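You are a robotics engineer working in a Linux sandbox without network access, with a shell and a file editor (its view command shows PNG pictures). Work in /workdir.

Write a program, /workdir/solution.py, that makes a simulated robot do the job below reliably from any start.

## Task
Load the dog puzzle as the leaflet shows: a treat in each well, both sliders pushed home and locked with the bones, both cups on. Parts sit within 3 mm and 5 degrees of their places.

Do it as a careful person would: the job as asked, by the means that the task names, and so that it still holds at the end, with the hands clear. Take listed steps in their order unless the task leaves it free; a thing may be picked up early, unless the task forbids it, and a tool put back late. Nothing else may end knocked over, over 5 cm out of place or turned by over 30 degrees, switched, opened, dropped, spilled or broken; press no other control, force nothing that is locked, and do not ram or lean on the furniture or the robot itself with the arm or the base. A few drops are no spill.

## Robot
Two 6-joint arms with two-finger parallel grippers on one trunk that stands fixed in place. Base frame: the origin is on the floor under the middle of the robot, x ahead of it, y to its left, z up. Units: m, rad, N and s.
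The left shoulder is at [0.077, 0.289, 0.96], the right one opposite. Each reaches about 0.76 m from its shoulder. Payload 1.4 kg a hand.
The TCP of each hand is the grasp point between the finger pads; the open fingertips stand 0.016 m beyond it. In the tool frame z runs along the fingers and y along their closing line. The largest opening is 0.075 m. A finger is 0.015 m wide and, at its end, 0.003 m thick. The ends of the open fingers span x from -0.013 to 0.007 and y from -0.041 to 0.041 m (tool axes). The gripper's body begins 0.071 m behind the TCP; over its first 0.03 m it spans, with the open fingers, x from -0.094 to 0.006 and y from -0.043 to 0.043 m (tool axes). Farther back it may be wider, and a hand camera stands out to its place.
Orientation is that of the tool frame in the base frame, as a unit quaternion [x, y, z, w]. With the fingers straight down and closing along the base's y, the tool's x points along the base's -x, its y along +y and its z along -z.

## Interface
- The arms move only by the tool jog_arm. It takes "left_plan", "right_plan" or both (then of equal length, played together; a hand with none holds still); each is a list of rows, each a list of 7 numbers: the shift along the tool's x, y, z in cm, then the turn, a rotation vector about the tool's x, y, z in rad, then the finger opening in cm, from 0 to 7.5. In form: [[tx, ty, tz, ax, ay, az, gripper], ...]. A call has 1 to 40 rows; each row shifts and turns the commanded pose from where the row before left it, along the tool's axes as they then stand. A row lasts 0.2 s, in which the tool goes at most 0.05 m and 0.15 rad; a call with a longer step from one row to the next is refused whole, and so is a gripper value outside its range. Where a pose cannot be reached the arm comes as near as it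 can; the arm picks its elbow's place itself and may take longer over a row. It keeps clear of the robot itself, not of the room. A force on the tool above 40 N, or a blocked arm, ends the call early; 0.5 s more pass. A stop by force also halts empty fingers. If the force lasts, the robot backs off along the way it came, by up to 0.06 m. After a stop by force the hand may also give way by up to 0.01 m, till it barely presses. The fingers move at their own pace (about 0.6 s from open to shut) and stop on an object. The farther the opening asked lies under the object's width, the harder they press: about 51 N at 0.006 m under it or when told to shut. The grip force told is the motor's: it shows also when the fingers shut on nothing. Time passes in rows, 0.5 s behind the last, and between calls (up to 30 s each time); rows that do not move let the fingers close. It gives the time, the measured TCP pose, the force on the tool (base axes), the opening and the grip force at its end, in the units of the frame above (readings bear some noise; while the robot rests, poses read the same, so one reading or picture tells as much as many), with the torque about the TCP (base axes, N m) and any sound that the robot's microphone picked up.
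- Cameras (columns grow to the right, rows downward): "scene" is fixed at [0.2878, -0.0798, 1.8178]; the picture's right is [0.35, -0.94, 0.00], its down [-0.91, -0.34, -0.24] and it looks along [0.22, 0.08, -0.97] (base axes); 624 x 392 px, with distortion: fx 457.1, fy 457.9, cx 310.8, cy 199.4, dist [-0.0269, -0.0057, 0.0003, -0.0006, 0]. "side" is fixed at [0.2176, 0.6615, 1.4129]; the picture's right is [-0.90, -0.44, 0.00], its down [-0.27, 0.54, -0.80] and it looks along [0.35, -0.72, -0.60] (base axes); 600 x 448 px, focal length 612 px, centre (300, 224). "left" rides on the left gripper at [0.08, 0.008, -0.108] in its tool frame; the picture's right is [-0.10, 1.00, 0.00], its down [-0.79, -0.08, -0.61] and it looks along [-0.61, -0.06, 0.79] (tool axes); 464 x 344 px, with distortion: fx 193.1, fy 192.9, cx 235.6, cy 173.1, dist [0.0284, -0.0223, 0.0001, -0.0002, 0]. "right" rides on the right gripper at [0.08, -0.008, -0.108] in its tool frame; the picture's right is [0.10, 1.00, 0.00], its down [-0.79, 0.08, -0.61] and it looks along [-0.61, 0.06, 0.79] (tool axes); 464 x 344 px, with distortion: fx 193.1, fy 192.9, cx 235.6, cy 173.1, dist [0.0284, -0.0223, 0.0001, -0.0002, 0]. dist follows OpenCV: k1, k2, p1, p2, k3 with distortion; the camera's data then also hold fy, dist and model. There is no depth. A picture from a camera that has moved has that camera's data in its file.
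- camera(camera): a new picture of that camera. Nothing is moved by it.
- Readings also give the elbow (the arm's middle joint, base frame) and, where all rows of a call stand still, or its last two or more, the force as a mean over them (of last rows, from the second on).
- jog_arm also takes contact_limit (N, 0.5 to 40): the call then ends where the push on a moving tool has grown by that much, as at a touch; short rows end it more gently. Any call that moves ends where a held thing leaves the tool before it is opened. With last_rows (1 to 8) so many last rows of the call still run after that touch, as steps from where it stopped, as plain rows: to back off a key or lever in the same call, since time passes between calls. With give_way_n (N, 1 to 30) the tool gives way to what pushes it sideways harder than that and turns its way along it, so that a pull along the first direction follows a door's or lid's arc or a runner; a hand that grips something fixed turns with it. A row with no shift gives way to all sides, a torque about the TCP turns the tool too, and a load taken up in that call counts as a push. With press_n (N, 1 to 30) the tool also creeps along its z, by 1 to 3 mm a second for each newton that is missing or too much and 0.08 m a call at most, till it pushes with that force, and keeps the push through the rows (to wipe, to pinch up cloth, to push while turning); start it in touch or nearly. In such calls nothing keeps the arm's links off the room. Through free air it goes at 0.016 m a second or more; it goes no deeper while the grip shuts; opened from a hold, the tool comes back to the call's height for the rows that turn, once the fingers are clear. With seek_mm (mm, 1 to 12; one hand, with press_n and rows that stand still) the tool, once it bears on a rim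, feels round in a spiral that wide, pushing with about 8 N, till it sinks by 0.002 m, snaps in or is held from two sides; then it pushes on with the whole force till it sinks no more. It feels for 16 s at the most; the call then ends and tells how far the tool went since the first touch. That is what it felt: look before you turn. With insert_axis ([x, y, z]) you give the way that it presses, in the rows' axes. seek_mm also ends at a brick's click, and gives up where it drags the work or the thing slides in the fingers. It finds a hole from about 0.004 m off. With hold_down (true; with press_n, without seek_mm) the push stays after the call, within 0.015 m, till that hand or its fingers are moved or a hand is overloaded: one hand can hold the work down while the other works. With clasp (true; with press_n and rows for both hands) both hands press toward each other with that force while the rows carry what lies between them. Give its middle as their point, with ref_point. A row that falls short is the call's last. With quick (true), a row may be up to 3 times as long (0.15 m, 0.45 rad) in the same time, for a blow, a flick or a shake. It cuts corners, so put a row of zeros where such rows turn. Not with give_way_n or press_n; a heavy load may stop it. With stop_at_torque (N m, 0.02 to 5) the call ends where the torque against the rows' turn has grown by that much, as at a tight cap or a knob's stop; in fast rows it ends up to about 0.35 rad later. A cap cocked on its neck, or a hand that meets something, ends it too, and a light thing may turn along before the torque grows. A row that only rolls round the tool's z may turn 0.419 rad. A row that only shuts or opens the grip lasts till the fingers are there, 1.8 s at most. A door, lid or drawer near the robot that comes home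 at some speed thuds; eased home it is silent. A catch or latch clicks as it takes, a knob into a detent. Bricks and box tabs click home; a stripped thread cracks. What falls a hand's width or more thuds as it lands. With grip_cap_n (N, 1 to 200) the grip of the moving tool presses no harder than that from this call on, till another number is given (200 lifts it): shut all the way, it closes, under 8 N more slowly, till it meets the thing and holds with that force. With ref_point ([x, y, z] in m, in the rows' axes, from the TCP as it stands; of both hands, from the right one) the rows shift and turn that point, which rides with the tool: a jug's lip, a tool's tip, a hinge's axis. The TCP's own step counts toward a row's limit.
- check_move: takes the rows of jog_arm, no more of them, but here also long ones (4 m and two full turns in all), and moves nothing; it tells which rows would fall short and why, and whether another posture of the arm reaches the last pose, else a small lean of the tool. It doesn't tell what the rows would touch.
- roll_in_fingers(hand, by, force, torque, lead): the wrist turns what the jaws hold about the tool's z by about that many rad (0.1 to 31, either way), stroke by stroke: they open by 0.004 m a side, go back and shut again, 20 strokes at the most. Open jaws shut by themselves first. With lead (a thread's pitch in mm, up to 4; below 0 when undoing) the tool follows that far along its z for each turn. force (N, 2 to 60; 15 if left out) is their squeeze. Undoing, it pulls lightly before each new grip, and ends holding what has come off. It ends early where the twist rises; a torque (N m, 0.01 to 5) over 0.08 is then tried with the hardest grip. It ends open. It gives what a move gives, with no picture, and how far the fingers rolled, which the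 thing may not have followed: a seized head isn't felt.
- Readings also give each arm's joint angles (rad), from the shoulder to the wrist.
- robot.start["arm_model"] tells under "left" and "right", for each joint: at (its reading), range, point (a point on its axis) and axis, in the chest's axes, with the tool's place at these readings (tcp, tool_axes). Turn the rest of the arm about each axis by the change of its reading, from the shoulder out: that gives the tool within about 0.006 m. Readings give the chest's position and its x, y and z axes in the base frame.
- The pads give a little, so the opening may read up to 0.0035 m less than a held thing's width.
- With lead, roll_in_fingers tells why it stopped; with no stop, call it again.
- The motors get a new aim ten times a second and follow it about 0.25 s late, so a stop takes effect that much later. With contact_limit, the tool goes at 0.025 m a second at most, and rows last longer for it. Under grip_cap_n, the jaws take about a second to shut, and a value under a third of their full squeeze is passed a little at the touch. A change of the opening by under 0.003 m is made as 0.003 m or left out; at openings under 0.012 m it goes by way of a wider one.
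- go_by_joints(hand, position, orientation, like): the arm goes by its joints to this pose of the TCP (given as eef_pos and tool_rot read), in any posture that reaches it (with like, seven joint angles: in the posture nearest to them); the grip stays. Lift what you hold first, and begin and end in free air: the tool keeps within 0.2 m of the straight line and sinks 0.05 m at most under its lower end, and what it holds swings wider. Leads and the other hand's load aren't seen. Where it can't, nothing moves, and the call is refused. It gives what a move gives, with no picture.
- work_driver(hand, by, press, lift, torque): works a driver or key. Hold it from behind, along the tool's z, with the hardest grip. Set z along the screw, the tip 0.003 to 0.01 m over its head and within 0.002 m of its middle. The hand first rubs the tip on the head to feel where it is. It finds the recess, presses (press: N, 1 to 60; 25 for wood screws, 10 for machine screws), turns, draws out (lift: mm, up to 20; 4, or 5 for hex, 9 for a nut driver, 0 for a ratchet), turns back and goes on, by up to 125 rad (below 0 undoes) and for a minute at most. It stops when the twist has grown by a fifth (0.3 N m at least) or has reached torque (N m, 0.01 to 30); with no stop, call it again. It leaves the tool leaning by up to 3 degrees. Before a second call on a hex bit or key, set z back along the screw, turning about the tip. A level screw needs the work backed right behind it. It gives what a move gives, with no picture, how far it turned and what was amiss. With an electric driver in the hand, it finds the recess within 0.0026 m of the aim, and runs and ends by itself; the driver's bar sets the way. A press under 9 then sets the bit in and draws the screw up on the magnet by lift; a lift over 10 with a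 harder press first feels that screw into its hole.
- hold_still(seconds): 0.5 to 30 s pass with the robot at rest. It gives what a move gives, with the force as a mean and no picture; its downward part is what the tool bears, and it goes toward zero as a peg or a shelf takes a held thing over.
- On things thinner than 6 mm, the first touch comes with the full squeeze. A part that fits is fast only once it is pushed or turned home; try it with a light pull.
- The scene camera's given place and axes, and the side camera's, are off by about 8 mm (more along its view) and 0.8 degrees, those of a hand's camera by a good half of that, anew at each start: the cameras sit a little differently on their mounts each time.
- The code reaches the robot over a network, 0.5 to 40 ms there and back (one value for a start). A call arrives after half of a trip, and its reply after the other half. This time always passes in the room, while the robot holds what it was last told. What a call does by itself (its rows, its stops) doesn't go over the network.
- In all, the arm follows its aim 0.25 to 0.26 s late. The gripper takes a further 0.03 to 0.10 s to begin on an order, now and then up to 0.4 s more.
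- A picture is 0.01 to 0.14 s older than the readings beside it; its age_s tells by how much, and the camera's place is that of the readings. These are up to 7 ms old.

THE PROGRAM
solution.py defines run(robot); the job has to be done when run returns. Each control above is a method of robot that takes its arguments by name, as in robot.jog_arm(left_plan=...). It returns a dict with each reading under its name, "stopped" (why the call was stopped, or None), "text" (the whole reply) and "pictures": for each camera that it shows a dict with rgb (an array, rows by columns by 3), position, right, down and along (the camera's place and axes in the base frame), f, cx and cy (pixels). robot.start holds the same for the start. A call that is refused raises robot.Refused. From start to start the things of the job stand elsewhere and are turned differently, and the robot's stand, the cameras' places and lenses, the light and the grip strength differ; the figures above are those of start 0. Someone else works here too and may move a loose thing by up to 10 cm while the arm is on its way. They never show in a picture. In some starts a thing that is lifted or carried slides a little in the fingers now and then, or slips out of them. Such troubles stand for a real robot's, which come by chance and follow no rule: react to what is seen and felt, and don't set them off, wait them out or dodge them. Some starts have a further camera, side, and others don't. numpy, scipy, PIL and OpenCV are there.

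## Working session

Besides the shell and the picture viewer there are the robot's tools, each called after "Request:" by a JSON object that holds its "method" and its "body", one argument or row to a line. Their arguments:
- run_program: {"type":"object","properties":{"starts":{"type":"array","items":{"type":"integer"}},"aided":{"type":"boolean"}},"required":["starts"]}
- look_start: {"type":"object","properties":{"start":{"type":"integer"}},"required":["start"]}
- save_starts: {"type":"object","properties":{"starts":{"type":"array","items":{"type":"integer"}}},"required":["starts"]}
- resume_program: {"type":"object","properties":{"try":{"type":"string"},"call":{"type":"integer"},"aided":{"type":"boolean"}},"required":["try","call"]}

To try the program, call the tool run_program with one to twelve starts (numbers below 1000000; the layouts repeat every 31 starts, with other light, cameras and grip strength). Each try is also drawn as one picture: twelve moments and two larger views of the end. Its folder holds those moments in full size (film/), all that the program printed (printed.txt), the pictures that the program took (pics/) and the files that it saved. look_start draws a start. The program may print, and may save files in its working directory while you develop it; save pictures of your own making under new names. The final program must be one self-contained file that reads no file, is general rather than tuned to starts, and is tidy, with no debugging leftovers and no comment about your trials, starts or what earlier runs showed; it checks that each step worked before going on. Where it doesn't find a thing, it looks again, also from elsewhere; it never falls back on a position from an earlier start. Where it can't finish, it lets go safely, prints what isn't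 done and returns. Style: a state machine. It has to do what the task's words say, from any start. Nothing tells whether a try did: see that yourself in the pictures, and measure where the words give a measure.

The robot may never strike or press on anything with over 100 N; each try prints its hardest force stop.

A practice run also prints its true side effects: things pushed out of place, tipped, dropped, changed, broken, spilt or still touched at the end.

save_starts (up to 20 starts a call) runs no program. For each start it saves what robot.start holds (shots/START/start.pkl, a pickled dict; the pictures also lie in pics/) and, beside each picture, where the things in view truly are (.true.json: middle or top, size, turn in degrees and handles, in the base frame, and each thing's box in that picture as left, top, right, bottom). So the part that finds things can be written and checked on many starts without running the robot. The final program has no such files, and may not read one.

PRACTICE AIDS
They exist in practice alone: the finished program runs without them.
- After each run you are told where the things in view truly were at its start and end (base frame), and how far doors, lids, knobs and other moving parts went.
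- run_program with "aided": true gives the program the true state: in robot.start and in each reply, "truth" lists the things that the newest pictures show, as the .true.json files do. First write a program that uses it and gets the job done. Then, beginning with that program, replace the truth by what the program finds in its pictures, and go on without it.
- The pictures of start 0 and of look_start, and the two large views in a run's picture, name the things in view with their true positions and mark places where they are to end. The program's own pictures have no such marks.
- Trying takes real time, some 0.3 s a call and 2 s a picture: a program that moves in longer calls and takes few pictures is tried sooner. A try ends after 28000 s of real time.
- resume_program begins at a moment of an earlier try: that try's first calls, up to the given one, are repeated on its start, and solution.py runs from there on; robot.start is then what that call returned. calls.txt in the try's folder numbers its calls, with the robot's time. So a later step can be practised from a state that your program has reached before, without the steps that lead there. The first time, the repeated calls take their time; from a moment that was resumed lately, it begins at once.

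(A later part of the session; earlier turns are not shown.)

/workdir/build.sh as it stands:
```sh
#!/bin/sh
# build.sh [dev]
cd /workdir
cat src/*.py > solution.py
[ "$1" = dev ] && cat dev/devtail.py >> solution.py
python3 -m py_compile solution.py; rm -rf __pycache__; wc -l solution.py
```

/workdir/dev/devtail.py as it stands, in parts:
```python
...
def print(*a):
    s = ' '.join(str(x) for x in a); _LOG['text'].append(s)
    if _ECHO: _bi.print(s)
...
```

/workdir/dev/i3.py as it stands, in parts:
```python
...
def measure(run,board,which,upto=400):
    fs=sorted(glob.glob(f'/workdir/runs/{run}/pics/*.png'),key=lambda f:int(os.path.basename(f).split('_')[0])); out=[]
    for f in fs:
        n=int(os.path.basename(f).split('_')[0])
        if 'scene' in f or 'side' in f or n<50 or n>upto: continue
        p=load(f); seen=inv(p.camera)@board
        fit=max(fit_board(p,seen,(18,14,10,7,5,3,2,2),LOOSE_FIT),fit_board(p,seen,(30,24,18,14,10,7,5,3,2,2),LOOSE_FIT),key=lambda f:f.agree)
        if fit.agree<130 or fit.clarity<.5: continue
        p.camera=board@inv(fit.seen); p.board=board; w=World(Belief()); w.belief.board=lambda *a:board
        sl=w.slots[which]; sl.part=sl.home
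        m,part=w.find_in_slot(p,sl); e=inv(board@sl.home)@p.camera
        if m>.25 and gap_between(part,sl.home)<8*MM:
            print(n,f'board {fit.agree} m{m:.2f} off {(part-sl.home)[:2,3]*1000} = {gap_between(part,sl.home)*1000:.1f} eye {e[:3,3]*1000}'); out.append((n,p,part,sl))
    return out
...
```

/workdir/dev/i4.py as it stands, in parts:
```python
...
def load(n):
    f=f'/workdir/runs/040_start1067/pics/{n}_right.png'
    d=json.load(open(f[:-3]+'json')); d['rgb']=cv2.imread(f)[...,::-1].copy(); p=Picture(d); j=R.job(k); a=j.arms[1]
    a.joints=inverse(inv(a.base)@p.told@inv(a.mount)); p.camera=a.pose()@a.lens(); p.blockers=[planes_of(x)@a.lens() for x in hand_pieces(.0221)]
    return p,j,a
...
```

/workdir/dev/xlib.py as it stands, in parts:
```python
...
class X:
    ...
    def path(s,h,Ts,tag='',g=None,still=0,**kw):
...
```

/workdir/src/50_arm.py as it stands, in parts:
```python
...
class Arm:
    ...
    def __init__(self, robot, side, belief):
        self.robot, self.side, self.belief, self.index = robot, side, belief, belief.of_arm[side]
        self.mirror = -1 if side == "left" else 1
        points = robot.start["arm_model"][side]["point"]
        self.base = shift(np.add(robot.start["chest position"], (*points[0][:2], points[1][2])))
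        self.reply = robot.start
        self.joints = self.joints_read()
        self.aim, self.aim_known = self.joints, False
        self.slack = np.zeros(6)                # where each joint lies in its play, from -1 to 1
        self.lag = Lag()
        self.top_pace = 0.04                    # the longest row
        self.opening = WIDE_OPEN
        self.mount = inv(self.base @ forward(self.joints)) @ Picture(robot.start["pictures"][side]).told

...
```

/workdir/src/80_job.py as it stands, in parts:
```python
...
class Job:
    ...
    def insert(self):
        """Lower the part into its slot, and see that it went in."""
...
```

```bash
cd /workdir && cat > dev/upics.py <<'EOF'
"""upics.py RUN first_call last_call : montage of an unaided run's pictures, labelled with call, time and camera place."""
import sys,glob,os,json,cv2,numpy as np
d=glob.glob(f'/workdir/runs/{sys.argv[1]}*')[0]; a,b=int(sys.argv[2]),int(sys.argv[3])
calls=[l.split() for l in open(d+'/calls.txt')]; cams=[c for c in calls if c[3]=='camera']
fs=[f for f in sorted(glob.glob(d+'/pics/*.png'),key=lambda f:int(os.path.basename(f).split('_')[0])) if not os.path.basename(f).startswith('000')]
print(len(cams),len(fs)); ims=[]
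for c,f in zip(cams,fs[-len(cams):]):
    if a<=int(c[0])<=b:
        j=json.load(open(f[:-4]+'.json')); print(c[0],c[1],os.path.basename(f),j['position'],j['along'])
        im=cv2.resize(cv2.imread(f),(400,290)); cv2.putText(im,f'{c[0]} {c[1]}s {os.path.basename(f)[:-4]}',(4,16),0,.5,(255,255,255),2); ims.append(im)
ims+=[0*ims[0]]*(-len(ims)%4)
cv2.imwrite('/workdir/v/u.png',np.vstack([np.hstack(ims[k:k+4]) for k in range(0,len(ims),4)]))
EOF
python3 dev/upics.py 045_start1080 143 200
```

```text
205 205
143 311.1 172_scene.png [0.2326, -0.223, 1.79] [0.2634, 0.1616, -0.9511]
147 323.9 176_scene.png [0.2326, -0.223, 1.79] [0.2634, 0.1616, -0.9511]
149 330.5 178_right.png [0.2278, -0.413, 0.9113] [0.5719, -0.5555, -0.6036]
151 334.4 180_scene.png [0.2326, -0.223, 1.79] [0.2634, 0.1616, -0.9511]
153 340.5 182_right.png [0.2897, -0.4916, 0.9868] [0.4649, -0.276, -0.8412]
158 364.7 188_scene.png [0.2326, -0.223, 1.79] [0.2634, 0.1616, -0.9511]
160 370.7 190_right.png [0.2904, -0.4925, 0.9877] [0.4595, -0.2705, -0.846]
163 387.3 194_left.png [0.2205, 0.5635, 1.0173] [0.3024, 0.4401, -0.8455]
166 410.1 198_right.png [0.5436, -0.2199, 0.9958] [0.0202, -0.4933, -0.8696]
168 414.2 200_right.png [0.5349, -0.2487, 0.9937] [0.0159, -0.4963, -0.868]
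170 419.1 202_right.png [0.5353, -0.1163, 0.9982] [0.0133, -0.4849, -0.8745]
172 424.9 204_right.png [0.2726, -0.3778, 0.99] [0.002, -0.5203, -0.854]
175 443.1 208_right.png [0.5046, -0.2705, 0.9311] [0.9217, 0.0937, -0.3765]
177 448.6 210_right.png [0.3745, -0.2693, 0.9874] [0.6285, 0.0997, -0.7715]
179 452.2 212_right.png [0.3736, -0.3995, 0.9855] [0.6299, 0.0879, -0.7717]
182 463.4 215_right.png [0.5079, -0.1683, 0.9244] [0.9311, 0.2571, -0.259]
184 471.0 218_right.png [0.5577, -0.3945, 0.9907] [-0.1396, 0.5034, -0.8527]
186 476.8 220_right.png [0.4291, -0.1322, 0.9916] [-0.1566, 0.5291, -0.834]
193 513.7 228_left.png [0.3755, -0.0339, 0.904] [0.1078, -0.8706, -0.48]
198 522.8 233_left.png [0.3711, -0.0338, 0.8321] [0.1064, -0.8692, -0.483]
200 524.9 235_left.png [0.3707, -0.0271, 0.8332] [0.1095, -0.8668, -0.4866]
```

View /workdir/v/u.png

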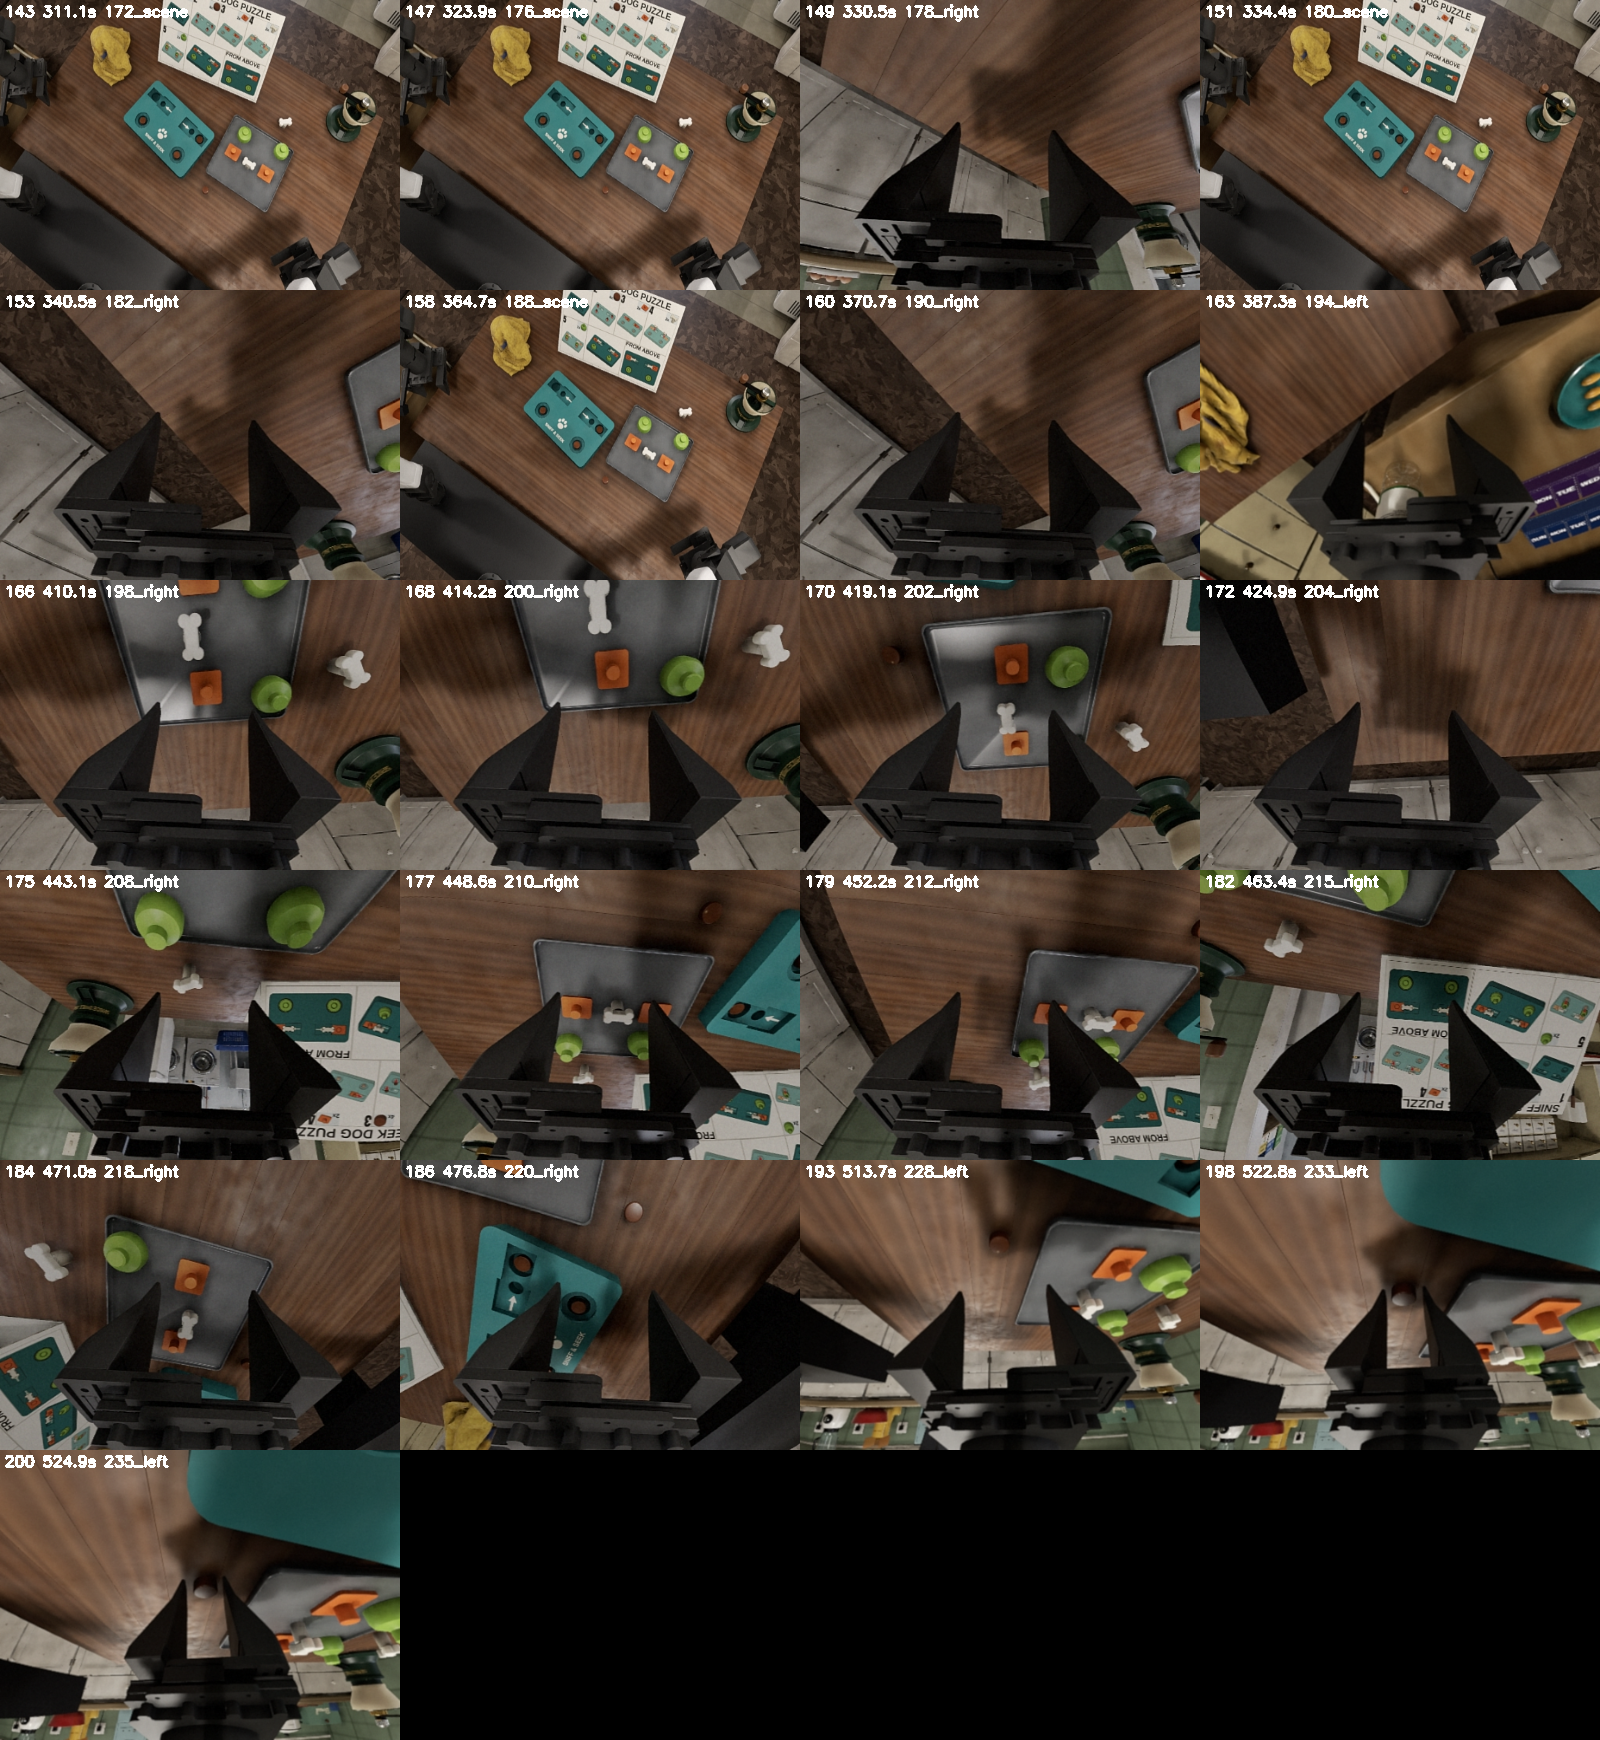

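```bash
cd /workdir && cat > solution.py <<'EOF'
def run(robot):
    s = robot.start
    print({k: v for k, v in s.items() if k not in ("pictures", "arm_model", "text", "truth")})
    for c in ("left", "side", "scene"):
        robot.camera(camera=c)
EOF
python3 dev/upics.py 045_start1080 120 143 | head -20
```

```text
205 205
120 258.0 147_right.png [0.352, -0.1711, 0.8479] [0.7961, 0.1056, -0.5959]
124 263.4 151_right.png [0.3516, -0.1703, 0.9079] [0.7906, 0.1101, -0.6023]
127 270.0 155_right.png [0.4133, -0.062, 0.9094] [0.7654, 0.2364, -0.5985]
129 272.2 157_right.png [0.4109, -0.0619, 0.8701] [0.7622, 0.2352, -0.6031]
133 280.3 161_right.png [0.5045, -0.0177, 0.9496] [0.1098, -0.4712, -0.8751]
135 286.6 164_scene.png [0.2326, -0.223, 1.79] [0.2634, 0.1616, -0.9511]
137 294.4 166_left.png [0.2285, 0.4749, 0.9154] [0.0705, 0.8354, -0.5451]
139 300.5 168_scene.png [0.2326, -0.223, 1.79] [0.2634, 0.1616, -0.9511]
143 311.1 172_scene.png [0.2326, -0.223, 1.79] [0.2634, 0.1616, -0.9511]
```

Request:
{"method": "resume_program", "body": {
  "try": "045_start1080",
  "call": 140
}}

```text
start 1080: the program ran to its end; ended at 306 s after 3 calls; force stops 0; side effects: none; picture: runs/046_start1080/film.png
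truly, at the start (base frame, m): dog puzzle board middle [0.494, 0.083, 0.757], turned -101.0 degrees; liver treat middle [0.462, -0.162, 0.75], turned -40.0 degrees; liver treat middle [0.481, -0.204, 0.75], turned -90.0 degrees; liver treat middle [0.481, -0.256, 0.75], turned -90.0 degrees; liver treat middle [0.392, -0.137, 0.746], turned 102.0 degrees; puzzle slider middle [0.549, -0.162, 0.757], turned -90.0 degrees; puzzle cup middle [0.621, -0.17, 0.766], turned -90.0 degrees; locking bone middle [0.537, -0.23, 0.765], turned -90.0 degrees; puzzle slider middle [0.549, -0.298, 0.757], turned -90.0 degrees; puzzle cup middle [0.641, -0.313, 0.766], turned 136.0 degrees; locking bone middle [0.729, -0.28, 0.761], turned -55.0 degrees
truly, at the end (base frame, m): dog puzzle board middle [0.494, 0.083, 0.757], turned -101.0 degrees; liver treat middle [0.519, -0.036, 0.755], turned -32.0 degrees; liver treat middle [0.43, 0.007, 0.766], turned -21.0 degrees; liver treat middle [0.463, 0.177, 0.766], turned -21.0 degrees; liver treat middle [0.392, -0.137, 0.746], turned 102.0 degrees; puzzle slider middle [0.549, -0.162, 0.757], turned -90.0 degrees; puzzle cup middle [0.621, -0.17, 0.766], turned -90.0 degrees; locking bone middle [0.537, -0.23, 0.765], turned -90.0 degrees; puzzle slider middle [0.549, -0.298, 0.757], turned -90.0 degrees; puzzle cup middle [0.641, -0.313, 0.766], turned 135.0 degrees; locking bone middle [0.729, -0.28, 0.761], turned -55.0 degrees; small yellow t-shirt middle [0.612, 0.441, 0.774], its own corners (two of the hem, then the upper outer ends) [[0.612, 0.372, 0.742], [0.612, 0.429, 0.741], [0.706, 0.47, 0.741], [0.53, 0.382, 0.745]], the middle of its top edge [0.617, 0.532, 0.741], 21% lying open; puzzle parts tray middle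 [0.555, -0.23, 0.746], turned -90.0 degrees; napkin drawer middle [0.266, 0.945, 0.659], slid to 0.0 (shut 0.0, open 0.296)
truly, parts that move: napkin drawer slides from 0 (shut) to 296 (open) mm: 0 at the start, 0 to 0 on the way, 0 at the end
{'stopped': 'stopped in row 11 (left hand): the arm was blocked; the commanded pose is now the measured one', 'clock': 306.2, 'left_eef_pos': [0.2668, 0.5926, 0.8941], 'left_tool_rot': [-0.452, 0.892, 0.02, -0.012], 'left_force': [-0.3, -1.3, 0.0], 'left_moment': [0.01, -0.02, -0.03], 'left_opening': 0.0749, 'left_gripper_force': 0.1, 'left_joint angles': [-0.934, 0.543, 0.0, 1.477, 1.126, 1.618, 0.005], 'left_elbow': [0.1531, 0.426, 1.186], 'right_eef_pos': [0.2822, -0.4376, 0.9584], 'right_tool_rot': [0.273, 0.959, -0.021, 0.069], 'right_force': [0.3, 0.1, 0.7], 'right_moment': [-0.02, -0.02, 0.01], 'right_opening': 0.0749, 'right_gripper_force': 0.0, 'right_joint angles': [-0.553, -0.003, 0.0, 1.899, 1.103, 1.573, 0.002], 'right_elbow': [0.0758, -0.31, 1.2238], "left joints allow a turn about the tool's z of": [2.094, -2.094], 'the left forearm leant on something, up to 11 N': '', 'chest position': [0.0001, 0.0001, 0.9601], 'chest axes': [[1.0, 0.0, 0.0], [0.0, 1.0, 0.0], [0.0, 0.0, 1.0]], 'stops so far': 1, 'stopped in row 11 (left hand)': 'the arm was blocked; the commanded pose is now the measured one'}
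```

```bash
cd /workdir && ./build.sh && cmp solution.py bak/solution_045.py; ls runs/046_start1080/pics; python3 - <<'EOF'
import cv2,glob,numpy as np
fs=sorted(glob.glob('/workdir/runs/046_start1080/pics/*.png'))[-3:]+['/workdir/runs/045_start1080/pics/166_left.png']
print(fs)
ims=[cv2.resize(cv2.imread(f),(720,500)) for f in fs]
cv2.imwrite('/workdir/v/u.png',np.vstack([np.hstack(ims[:2]),np.hstack(ims[2:])]))
EOF
```

```text
2184 solution.py
172_left.json
172_left.png
173_side.json
173_side.png
174_scene.json
174_scene.png
['/workdir/runs/046_start1080/pics/172_left.png', '/workdir/runs/046_start1080/pics/173_side.png', '/workdir/runs/046_start1080/pics/174_scene.png', '/workdir/runs/045_start1080/pics/166_left.png']
```

View /workdir/v/u.png

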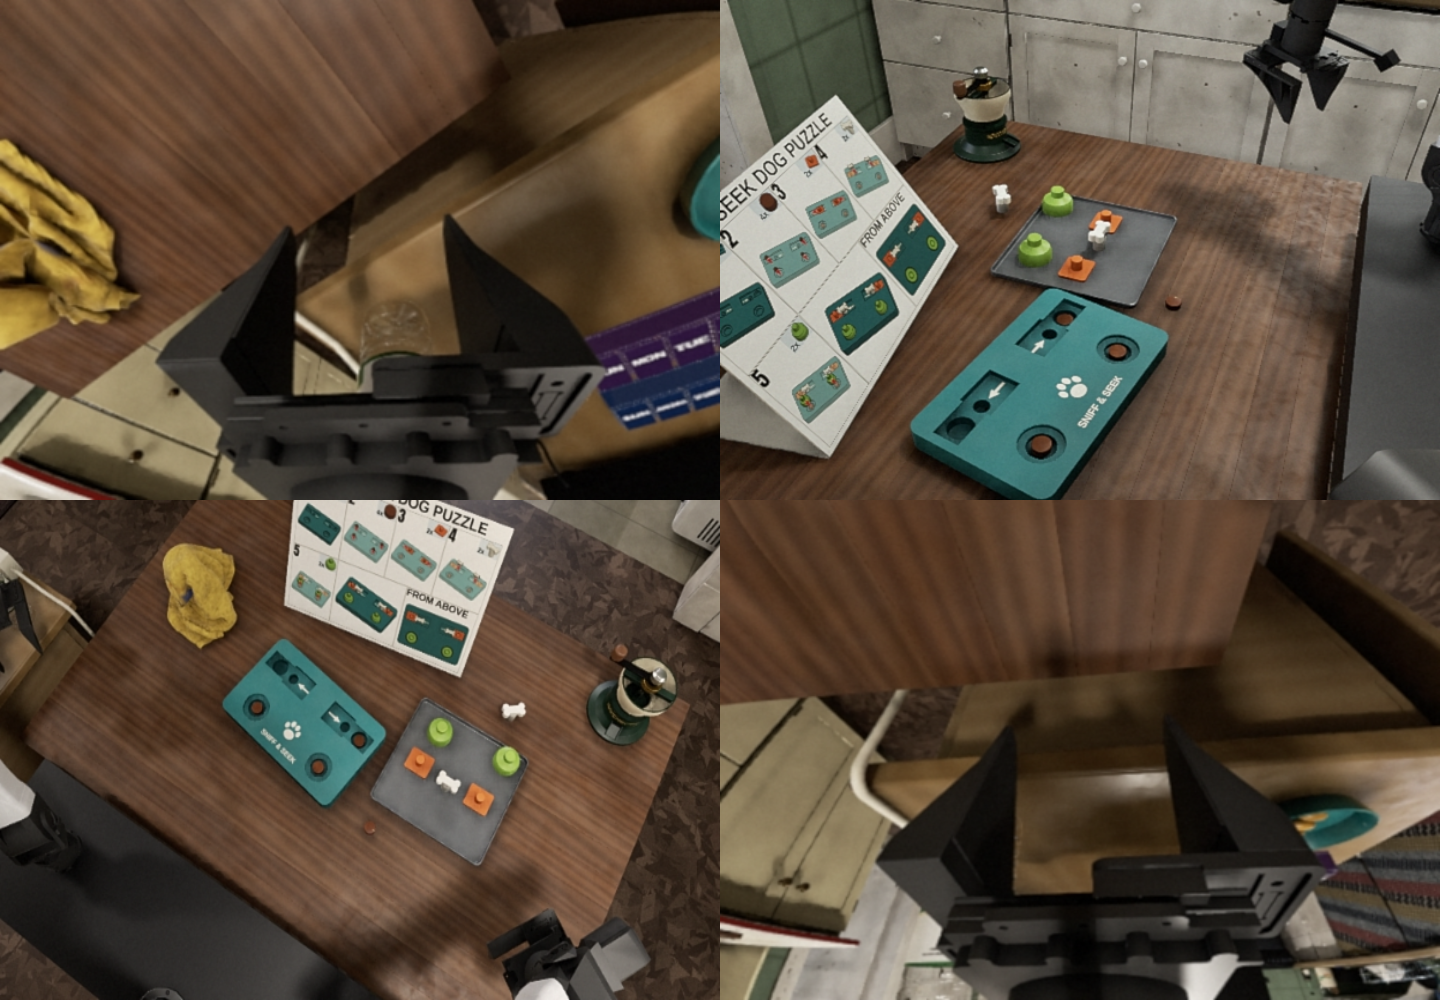

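```bash
cd /workdir && cat src/60_world.py src/40_finders.py
```

```text
# ---------------------------------------------------------------- what lies where

REGION_MIDDLE, REGION_HALF = np.array([0.54, 0.04]), np.array([0.36, 0.58])
MAP_CELL = 5 * MM
HOME_X = END_X - 25.5
UNSEEN, DOUBTFUL, CONFIRMED = 0.5, 0.6, 0.8             # scores of a loose part
# How far a fit may stray from its guess: in lean, in yaw, along the table and in height.
STANDING = (0.1 * DEG, 10 * DEG, 8 * MM, 0.1 * MM)
LEANING = (6 * DEG, 10 * DEG, 8 * MM, 3 * MM)
HALF_IN = (4 * DEG, 10 * DEG, 8 * MM, 2 * MM)
JUST_SEEN = (0.1 * DEG, 1 * DEG, 0.6 * MM, 1 * MM)      # a low camera tells a part's height better than its distance
NEARBY = [shift(6 * MM * x, 6 * MM * y, 0) for x, y in ((0, 0), (1, 0), (-1, 0), (0, 1), (0, -1))]


@dataclass(eq=False)
class Thing:
    kind: Kind
    pose: np.ndarray
    score: float = 1.0          # of its match from above
    merit: float = 0.0          # of its last fit in a hand's picture


@dataclass(eq=False)
class Slot:
    """A part's place. Poses are in the board's frame, and heights are those of the part's foot."""
    name: str
    kind: Kind
    entry: np.ndarray           # where the part is set down
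    home: np.ndarray            # where it is to end
    rim: float                  # where it would first bear if it missed
    part: np.ndarray = None     # where it was last seen, once it is in
    done: bool = False

    def misfit(self, part, floor):
        """How far a part is from lying level on the floor of this slot's recess; up to 1 is as good as none."""
        x, y, _ = (part - self.home)[:3, 3]
        if self.kind is TREAT:
            return np.hypot(x, y) / (8 * MM)
        yaw = wrap(yaw_of(part), self.kind.period) if self.kind.period else 0
        return max(np.hypot(0 if self.kind is SLIDER else x, y) / (2.6 * MM), (part[2, 3] - floor) / (3 * MM),
                   tilt_of(part) / (4.2 * DEG), abs(yaw) / (3.2 * DEG))

    def seats(self, part):
        """Little shows of a slider in its channel, but there it can only lie level, and under the lips it is caught."""
        x, y, z = np.abs(part - self.entry)[:3, 3]
        if self.kind is SLIDER and x > 20 * MM and max(y, z) < 5 * MM:
            return True
        return self.misfit(part, self.home[2, 3]) < (1.7 if self.kind is SLIDER else 1)

    def at_home(self, part, tries=np.inf):
        """Whether a part may stay. The margin for a treat's measured place shrinks with the tries to centre it."""
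        if self.kind is SLIDER:
            return self.seats(part) and abs(part[0, 3]) > abs(self.home[0, 3]) - 1.5 * MM
        return self.seats(part) and gap_between(part, self.home) < min(1.9 + 0.15 * tries if self.kind is TREAT else 3, 3) * MM


def board_slots():
    """All places, in the leaflet's order."""
    rows = [("treat in channel well", TREAT, WELL_X, WELL_X, CHANNEL_Y, WELL_FLOOR, CHANNEL_FLOOR),
            ("treat in cup well", TREAT, SEAT_X, SEAT_X, SEAT_Y, CUP_WELL_FLOOR, SEAT_FLOOR),
            ("slider", SLIDER, (ENTRY_X + LIP_X) / 2, HOME_X, CHANNEL_Y, CHANNEL_FLOOR, 0),
            ("bone", BONE, HOLE_X, HOLE_X, CHANNEL_Y, HOLE_FLOOR, CHANNEL_FLOOR),
            ("cup", CUP, SEAT_X, SEAT_X, SEAT_Y, SEAT_FLOOR, 0)]
    return [Slot(f"{end} {name}", kind, *(flat(sign * x * MM, y * MM, z * MM) for x in (entry_x, home_x)), rim * MM)
            for name, kind, entry_x, home_x, y, z, rim in rows for sign, end in ((-1, "left"), (1, "right"))]


def gap_between(a, b):
    return norm((a - b)[:2, 3])


def overlap(a, b):
    return gap_between(a.pose, b.pose) < 0.9 * (a.kind.foot + b.kind.foot)


def map_value(image, points):
    cells = np.round((points[..., :2] - REGION_MIDDLE + REGION_HALF) / MAP_CELL).astype(int)
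    cells = np.clip(cells, 0, np.array(image.shape[::-1]) - 1)
    return image[cells[..., 1], cells[..., 0]]


class World:
    def __init__(self, belief):
        self.belief = belief
        self.slots = board_slots()
        self.loose = []
        self.snags = []                             # poses of the tool at which a step came to nothing
        self.tray = None
        self.clutter = np.zeros((2, 2), np.float32)  # a map of the heights to keep above
        self.bare = np.zeros((2, 2), np.float32)     # a map of how far the free table top extends

    def things(self, skip=None):
        board = self.belief.board()
        placed = [Thing(slot.kind, board @ slot.part) for slot in self.slots if slot.part is not None and slot is not skip]
        return placed + [thing for thing in self.loose if thing is not skip]

    def blockers(self, picture, skip=None):
        return [planes for thing in self.things(skip)
                if thing.kind is not TREAT and not (isinstance(skip, Thing) and overlap(skip, thing))
                for planes in bodies(thing.kind, inv(picture.camera) @ thing.pose)]

    def from_board(self, points):
        return box_distance(carry(inv(self.belief.board()), points), BOARD_HALF, 17 * MM)

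    def from_tray(self, points):
        if self.tray is None:
            return np.ones(np.shape(points)[:-1])
        return box_distance(carry(inv(self.tray), points), TRAY_HALF, TRAY_CORNER)

    def standing(self, kind, frame):
        """The pose in which a part would stand level there."""
        board, place = self.belief.board(), frame[:3, 3]
        on_board = board[2, 3] + board_height(carry(inv(board), place), kind.foot - 3 * MM)
        return flat(*place[:2], max(on_board, TABLE_Z + TRAY_FLOOR * (self.from_tray(place) < 0)), yaw_of(frame))

    def ceiling(self):
        """A height above the board and all parts."""
        tops = [carry(thing.pose, thing.kind.corners)[:, 2].max() for thing in self.things()]
        return max(tops + [TABLE_Z + TRAY_FLOOR + CUP.height]) + 14 * MM

    def clearance(self, points, skip=None):
        """The distance of each point from the board, the tray's rim, the parts and the room under them."""
        beside = np.abs(self.from_tray(points) + TRAY_WALL / 2) - TRAY_WALL / 2
        gap = np.minimum(board_distance(carry(inv(self.belief.board()), points)),
                         prism_distance(beside, points[..., 2] - TABLE_Z - TRAY_RIM))
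        for thing in self.things(skip):
            x, y, _ = thing.pose[:3, 3]
            near = np.hypot(points[:, 0] - x, points[:, 1] - y) < thing.kind.radius + 0.012 + 0.05 * tilt_of(thing.pose)
            for planes in thing.kind.planes:
                planes = planes @ inv(thing.pose)
                planes = planes[planes[:, 2] > -0.3]
                gap[near] = np.minimum(gap[near], (points[near] @ planes[:, :3].T + planes[:, 3]).max(-1))
        return gap

    def by_a_heap(self, thing):
        return map_value(self.clutter, carry(thing.pose, about(2, np.arange(12) * 30 * DEG) @ (0.04, 0, 0))).any()

    def track_tray(self, picture):
        """Fit the tray anew, so that its walls are known from the same picture as the parts beside them."""
        if self.tray is not None:
            fit = fit_tray(picture, inv(picture.camera) @ self.tray, (12, 9, 6, 4, 3, 2), self.blockers(picture))
            if fit.agree > 35 and fit.share > 0.55:
                tray = picture.camera @ fit.seen
                self.tray = flat(*tray[:2, 3], TABLE_Z, yaw_of(tray))

    def map_table(self, picture):
        """Find the tray, and take all else that is large and not the table's wood for a heap to keep off."""
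        rgb, valid, places = picture.from_above(REGION_MIDDLE, REGION_HALF, TABLE_Z + 5 * MM, MAP_CELL)
        wood = like_table(rgb, valid)
        metal = np.maximum(like_metal(rgb), 0.5 * ~wood) * (self.from_board(places) > 0)
        score, tray = match_rectangle(metal, valid, places, TRAY_HALF, MAP_CELL)
        if score > 0.5:
            self.tray = flat(*tray[:2, 3], TABLE_Z, yaw_of(tray))
        self.track_tray(picture)

        def depth(mask, operation, size):
            disc = cv2.getStructuringElement(cv2.MORPH_ELLIPSE, (size, size))
            return MAP_CELL * cv2.distanceTransform(cv2.morphologyEx(mask.astype(np.uint8), operation, disc), cv2.DIST_L2, 5)

        known = (self.from_board(places) < 0.025) | (self.from_tray(places) < 0.01)
        free = depth(valid & (wood | known), cv2.MORPH_OPEN, 3) > 0
        _, patches, sizes, _ = cv2.connectedComponentsWithStats(free.astype(np.uint8), connectivity=4)
        free &= sizes[patches, cv2.CC_STAT_AREA] * MAP_CELL ** 2 > 0.01
        heaps = depth(valid & ~free, cv2.MORPH_OPEN, 13)
        count, patches = cv2.connectedComponents((heaps > 0).astype(np.uint8))
        for patch in (patches == label for label in range(1, count)):
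            if heaps[patch].max() < 1.7 * CUP.radius and like_cup(rgb[patch]).mean() > 0.5:
                heaps[patch] = 0        # a cup, widened by the slant of the view
        self.clutter = np.minimum(3 * heaps, 0.27)
        self.bare = depth(free, cv2.MORPH_CLOSE, 3)

    def matches(self, picture, kinds, middle, half, cell, on_board, least):
        floor = TABLE_Z + (BOARD_HEIGHT - 2 * MM if on_board else TRAY_FLOOR / 2)
        return [Thing(kind, self.standing(kind, place), score) for kind in kinds
                for score, place in peaks(*match_face(picture, kind, middle, half, floor, cell), floor, least, 1.6 * kind.radius)
                if (self.from_board(place[:3, 3]) < 5 * MM) == on_board and map_value(self.clutter, place[:3, 3]) < 0.02]

    def candidates(self, picture, middle, half, cell, on_board=False):
        """What looks like an upright part, without those that overlap a likelier one."""
        found, kept = self.matches(picture, KINDS, middle, half, cell, on_board, 0.5), []
        for thing in sorted(found, key=lambda thing: 0.35 * (thing.kind is TREAT) - thing.score):
            if all(gap_between(thing.pose, other.pose) > 0.8 * (thing.kind.radius + other.kind.radius) for other in kept):
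                kept.append(thing)
        return kept

    def take_stock(self, picture):
        """List the loose parts anew from the scene camera's picture, but forget none that it fails to show."""
        kept = [old for old in self.loose if old.kind in FALLEN or self.from_board(old.pose[:3, 3]) < 0]
        found = [new for new in self.candidates(picture, REGION_MIDDLE, REGION_HALF, 1.6 * MM)
                 if not any(overlap(new, old) for old in kept) and (new.score > DOUBTFUL or not self.by_a_heap(new))]
        unseen = [Thing(old.kind, old.pose, UNSEEN) for old in self.loose if not any(overlap(new, old) for new in kept + found)]
        self.loose = kept + found + unseen

    def fit_standing(self, picture, kind, guesses, skip, freedom=STANDING):
        """The best fit of a part from some guesses, first close by and then farther off."""
        others, (lean, yaw, slide, rise) = self.blockers(picture, skip), freedom
        sigma = [lean, lean, yaw if kind.period else 1e-4, slide, slide, rise]
        starts = ([(guess, (5, 3, 2, 2)) for guess in guesses]
                  + [(near @ guess, (12, 9, 6, 4, 3, 2)) for near in NEARBY for guess in guesses])
        return best_fit(fit_part(picture, kind, inv(picture.camera) @ guess, reaches, sigma, others=others)
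                        for guess, reaches in starts)

    def share_in_view(self, picture, thing):
        face = carry(inv(picture.camera) @ thing.pose, thing.kind.face[:, :3])
        return picture.shows(face, self.blockers(picture, thing)).mean()

    def track(self, picture, thing, least=LIKELY):
        """Fit a loose part anew in a hand's picture. Tells whether it is there."""
        if self.share_in_view(picture, thing) < 0.3:
            return False
        fit = self.fit_standing(picture, thing.kind, [self.standing(thing.kind, thing.pose)], thing)
        if fit.merit < SURE:
            leaning = self.fit_standing(picture, thing.kind, [thing.pose], thing, LEANING)
            fit = leaning if leaning.merit > fit.merit + 0.15 else fit
        if fit.merit < least:
            return False
        thing.pose, thing.score = picture.camera @ fit.seen, max(thing.score, CONFIRMED)
        thing.merit = fit.merit * (1 - 0.5 * ramp(tilt_of(thing.pose), 0, 20 * DEG))
        return True

    def confirm(self, picture, thing):
        """Fit a part that was just seen once more, between the fingers and in their shade. Tells whether it is there."""
        guesses = [self.standing(thing.kind, thing.pose)] + [thing.pose] * int(tilt_of(thing.pose) > DEG)
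        fit = self.fit_standing(picture, thing.kind, guesses, thing, JUST_SEEN)
        if fit.merit > FAINT:
            thing.pose = picture.camera @ fit.seen
        return fit.merit > FAINT

    def scan(self, picture, middle, half, on_board=False):
        """Put right what is known of the loose parts round a place. Gives those that the picture shows."""
        if self.from_tray(np.r_[middle, TABLE_Z]) < half:
            self.track_tray(picture)
        near = [thing for thing in self.loose if norm(thing.pose[:2, 3] - middle) < half + 0.05]
        found = [thing for thing in near if self.track(picture, thing)]
        self.loose = [thing for thing in self.loose
                      if thing not in near or thing.score > UNSEEN or self.share_in_view(picture, thing) < 0.9]
        placed = [thing for thing in self.things() if thing not in self.loose]
        for new in self.candidates(picture, middle, (half, half), 1.25 * MM, on_board):
            if not any(overlap(new, old) for old in found + placed) and self.track(picture, new, STRONG):
                self.loose = [old for old in self.loose if old in found or not overlap(new, old)] + [new]
                found.append(new)
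        return found

    def scan_fallen(self, picture, part, middle, least=STRONG):
        """Look for a toppled part close round a place. It displaces a known part only if it fits better."""
        kinds = [kind for kind in FALLEN if kind.part is part]
        beside = self.from_board(np.r_[middle, TABLE_Z])
        found = [thing for on_board, possible in ((False, beside > -0.04), (True, beside < 0.04)) if possible
                 for thing in self.matches(picture, kinds, middle, (0.06, 0.06), 1.6 * MM, on_board, 0.4)
                 if np.abs(thing.pose[:2, 3] - middle).max() < 0.035]
        others = [thing for thing in self.things() if thing.kind.part is not part and thing.score >= CONFIRMED]
        found = [thing for thing in sorted(found, key=lambda thing: -thing.score)[:6]
                 if self.track(picture, thing, least) and not any(overlap(thing, other) for other in others)]
        new = max(found, key=lambda thing: thing.merit, default=None)
        if new and all(old in self.loose and old.merit < new.merit - 0.1
                       for old in self.things() if old.kind.part is part and overlap(new, old)):
            self.loose = [old for old in self.loose if not overlap(new, old)] + [new]

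    def find_in_slot(self, picture, slot):
        """The merit and the pose of the part in a slot. A treat is too small for its height to be seen."""
        board = self.belief.board()
        to_board = inv(board) @ picture.camera
        guesses = [board @ flat(*slot.part[:2, 3], slot.home[2, 3]), board @ slot.home]
        guesses += [board @ between(slot.entry, slot.home, k / 4) for k in range(4) if slot.kind is SLIDER]
        fit = self.fit_standing(picture, slot.kind, guesses, slot)
        if slot.kind is not TREAT:
            leaning = self.fit_standing(picture, slot.kind, [picture.camera @ fit.seen] + guesses, slot, HALF_IN)
            if leaning.merit > fit.merit + (0.35 if slot.seats(to_board @ leaning.seen) else 0.1):
                fit = leaning
        return fit.merit, to_board @ fit.seen


# ---------------------------------------------------------------- finding the board, the fingers and the parts

def bodies(kind, seen):
    """The planes of a part's pieces in the camera's frame."""
    return [planes @ inv(seen) for planes in kind.planes]


def fit_board(picture, seen, reaches, sigma, others=(), anchor=None, prior=None):
    def outline(seen):
        points, away, sort = BOARD_EDGES[:, :3], BOARD_EDGES[:, 3:6], BOARD_EDGES[:, 6]
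        eye = inv(seen)[:3, 3]
        keep = picture.shows(carry(seen, points), others) & ~board_hides(eye, points)
        points, away, sort = points[keep], away[keep], sort[keep, None]
        skyline = (sort == OUTER) & (((eye - points) * away).sum(1, keepdims=True) < 0)

        def judge(inner, outer, step):
            before, after = like_board(inner), like_board(outer)
            teal = step[..., 0] - step[..., 1:].mean(-1)
            fitness = np.where(sort == PAINT, after * (inner[..., 0] > 1.3 * outer[..., 0]),
                               before * np.where(skyline, 1 - after, after))
            return np.where(skyline, teal, -step.mean(-1)), fitness

        return points, outward(picture, seen, points, np.cross(away, UP), away), judge

    return fit_edges(picture, seen, outline, reaches, sigma, anchor, prior)


def fit_tray(picture, seen, reaches, others=()):
    """Fit the outline of the grey tray on the brown table. A wall that faces the camera mirrors the table below."""
    def judge(inner, outer, step):
        return step @ (2, -1, -1), ramp(chroma(outer)[0] - chroma(inner)[0], 0.02, 0.15)

    def outline(seen):
        points, away = TRAY_EDGES[:, :3], TRAY_EDGES[:, 3:]
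        facing = ((inv(seen)[:3, 3] - points) * away).sum(1, keepdims=True) > 0
        points = points + np.where(facing, 0.6, 1) * TRAY_RIM * UP
        keep = picture.shows(carry(seen, points), others)
        return points[keep], outward(picture, seen, points[keep], np.cross(away[keep], UP), away[keep]), judge

    return fit_edges(picture, seen, outline, reaches, [0.2 * DEG, 0.2 * DEG, 3 * DEG, 10 * MM, 10 * MM, 0.5 * MM])


def fit_fingers(picture, seen, opening):
    points, tangents, away = finger_outline(opening)

    def judge(inner, outer, step):
        a, b, light = chroma(inner)
        dark_grey = ramp(-np.hypot(a, b), -0.32, -0.17) * ramp(-light, -120, -80)
        return norm(step, axis=-1), dark_grey * ramp(norm(outer - inner, axis=-1), 8, 25)

    def outline(seen):
        return points, outward(picture, seen, points, tangents, away), judge

    return fit_edges(picture, seen, outline, (14, 10, 7, 5, 3, 2), [0.4 * DEG] * 3 + [5 * MM] * 3)


def on_outline(picture, seen, pieces, points):
    """Which of a body's points lie on its outer outline."""
    pixels = picture.project(carry(seen, points))
    within = np.zeros(len(points), bool)
    for piece in pieces:
        within |= inside_hull(ConvexHull(picture.project(carry(seen, piece))).equations, pixels, -1.2)
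    return ~within


def fit_part(picture, kind, seen, reaches, sigma, anchor=None, prior=None, others=()):
    def outline(seen):
        eye = inv(seen)[:3, 3]
        points, away = kind.rims[:, :3], kind.rims[:, 3:]
        keep = picture.shows(carry(seen, points), others) & (eye[2] > points[:, 2])
        for planes in kind.planes:
            keep &= ~hides(planes, eye, points + 0.6 * MM * (away + UP))
        keep &= ~on_outline(picture, seen, kind.pieces, points)
        points, away = points[keep], away[keep]
        outer_points, outer_normals = silhouette(picture, seen, kind.pieces, others)
        normals = np.vstack([outward(picture, seen, points, np.cross(away, UP), away), outer_normals])
        within = np.arange(len(normals))[:, None] < len(points)

        def judge(inner, outer, step):
            beyond = kind.like(outer)
            return norm(step, axis=-1), kind.like(inner) * np.where(within, 0.4 + 0.6 * beyond, 1 - 0.6 * beyond)

        return np.vstack([points, outer_points]), normals, judge

    return fit_edges(picture, seen, outline, reaches, sigma, anchor, prior)


def match_face(picture, kind, middle, half, floor, cell):
    """Rate every place round `middle` for a part. Gives the scores, the best yaws and the places."""
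    rgb, valid, places = picture.from_above(middle, half, floor + kind.face[0, 2], cell)
    level = np.log(np.maximum(rgb, 0) + 25)
    gx, gy = (cv2.Sobel(level, cv2.CV_32F, *order) / 8 for order in ((1, 0), (0, 1)))
    energy = (gx * gx + gy * gy).sum(-1) + (18 * cell) ** 2 + 0.012 ** 2
    directions = [(gx * gx - gy * gy).sum(-1) / energy * valid, 2 * (gx * gy).sum(-1) / energy * valid]
    colour = (kind.like(rgb) * valid).astype(np.float32)
    if colour.sum() * cell ** 2 < 0.5 * kind.foot ** 2:
        return 0 * colour, 0 * colour, places
    ray = places.mean((0, 1)) - picture.camera[:3, 3]
    radius = int(kind.radius / cell + 6 * MM / cell) + 1
    grid = np.stack(np.meshgrid(*[np.arange(-radius, radius + 1)] * 2), -1)
    scores = []
    yaws = np.arange(0, kind.period, 10 * DEG) if kind.period else np.zeros(1)
    for yaw in yaws:
        points, away = kind.face_seen(yaw, ray)
        offsets = grid[:, :, None] - points / cell
        near = np.prod(np.maximum(1 - np.abs(offsets), 0), -1) / len(points)
        angle = 2 * np.arctan2(away[:, 1], away[:, 0])
        edge = sum(cv2.filter2D(image, -1, (near @ wave(angle)).astype(np.float32))
                   for image, wave in zip(directions, (np.cos, np.sin)))
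        nearest = norm(offsets, axis=-1).argmin(-1)
        beyond = ((grid * cell - points[nearest]) * away[nearest]).sum(-1)
        inner, outer = (cv2.filter2D(colour, -1, (zone / max(zone.sum(), 1)).astype(np.float32))
                        for zone in (beyond < -1.5 * MM, (beyond > 2 * MM) & (beyond < 6 * MM)))
        scores.append(ramp(inner, 0.2, 0.6) * ((1 - kind.colour_weight) * edge + kind.colour_weight * (inner - outer)))
    return np.max(scores, 0), yaws[np.argmax(scores, 0)], places


def peaks(scores, yaws, places, floor, least, spacing):
    """The best matches as (score, pose), no two nearer than `spacing`."""
    scores, found = scores.copy(), []
    while scores.max() > least and len(found) < 8:
        best = np.unravel_index(scores.argmax(), scores.shape)
        found.append((float(scores[best]), flat(*places[best][:2], floor, yaws[best])))
        scores[norm(places - places[best], axis=-1) < spacing] = 0
    return found


def match_rectangle(mask, valid, places, half, cell):
    """The pose of the rectangle that a mask fills best, and how well."""
    image = ((2 * mask - 1) * valid).astype(np.float32)
    radius = int(norm(half) / cell) + 6
    grid = np.stack(np.meshgrid(*[np.arange(-radius, radius + 1) * cell] * 2), -1)

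    def rate(yaw):
        beyond = box_distance(grid @ rot([0, 0, yaw])[:2, :2], half, 15 * MM)
        inner, outer = (beyond < 0) & (beyond > -0.04), (beyond > 0) & (beyond < 0.012)
        scores = cv2.filter2D(image, -1, (0.7 * inner / inner.sum() - 0.3 * outer / outer.sum()).astype(np.float32))
        best = np.unravel_index(scores.argmax(), scores.shape)
        return float(scores[best]), yaw, tuple(places[best])

    _, yaw, _ = max(map(rate, np.arange(0, np.pi, 6 * DEG)))
    score, yaw, place = max(map(rate, yaw + np.arange(-4, 5) * DEG))
    return score, flat(*place, yaw)


def search_board(picture, middle, half, reaches, sigma, others=()):
    """Find the board anywhere in a region, whichever way round it lies."""
    rgb, valid, places = picture.from_above(middle, half, TABLE_Z + BOARD_HEIGHT, 4 * MM)
    _, rough = match_rectangle(like_board(rgb), valid, places, BOARD_HALF, 4 * MM)
    guesses = [inv(picture.camera) @ rough @ flat(0, 0, 0, turn) for turn in (0, np.pi)]
    return max((fit_board(picture, seen, reaches, sigma, others, seen) for seen in guesses),
               key=lambda fit: fit.agree)
```

```bash
cd /workdir && python3 - <<'EOF'
import glob,pickle,re,collections,sys
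sys.path.insert(0,'/workdir/dev')
keys=collections.Counter(); where=collections.defaultdict(set); n=0
for f in sorted(glob.glob('/workdir/runs/*/log.pkl')):
    try: L=pickle.load(open(f,'rb'))
    except Exception as e: print('skip',f,type(e).__name__); continue
    n+=1
    for i,c in enumerate(L['calls']):
        o=c[2]
        if not isinstance(o,dict): continue
        for k in o:
            kk=re.sub(r'[-\d.]+','#',k); keys[kk]+=1
            if 'lean' in k or 'touch' in k or 'struck' in k or 'hit' in k: where[kk].add((f.split('/')[-2],i,k))
print(n,'logs')
for k,v in keys.most_common(): print(v,k[:150])
for k,v in where.items():
    print(k); print(sorted(v)[:60])
EOF
```

```text
Traceback (most recent call last):
  File "<stdin>", line 8, in <module>
TypeError: list indices must be integers or slices, not str
```

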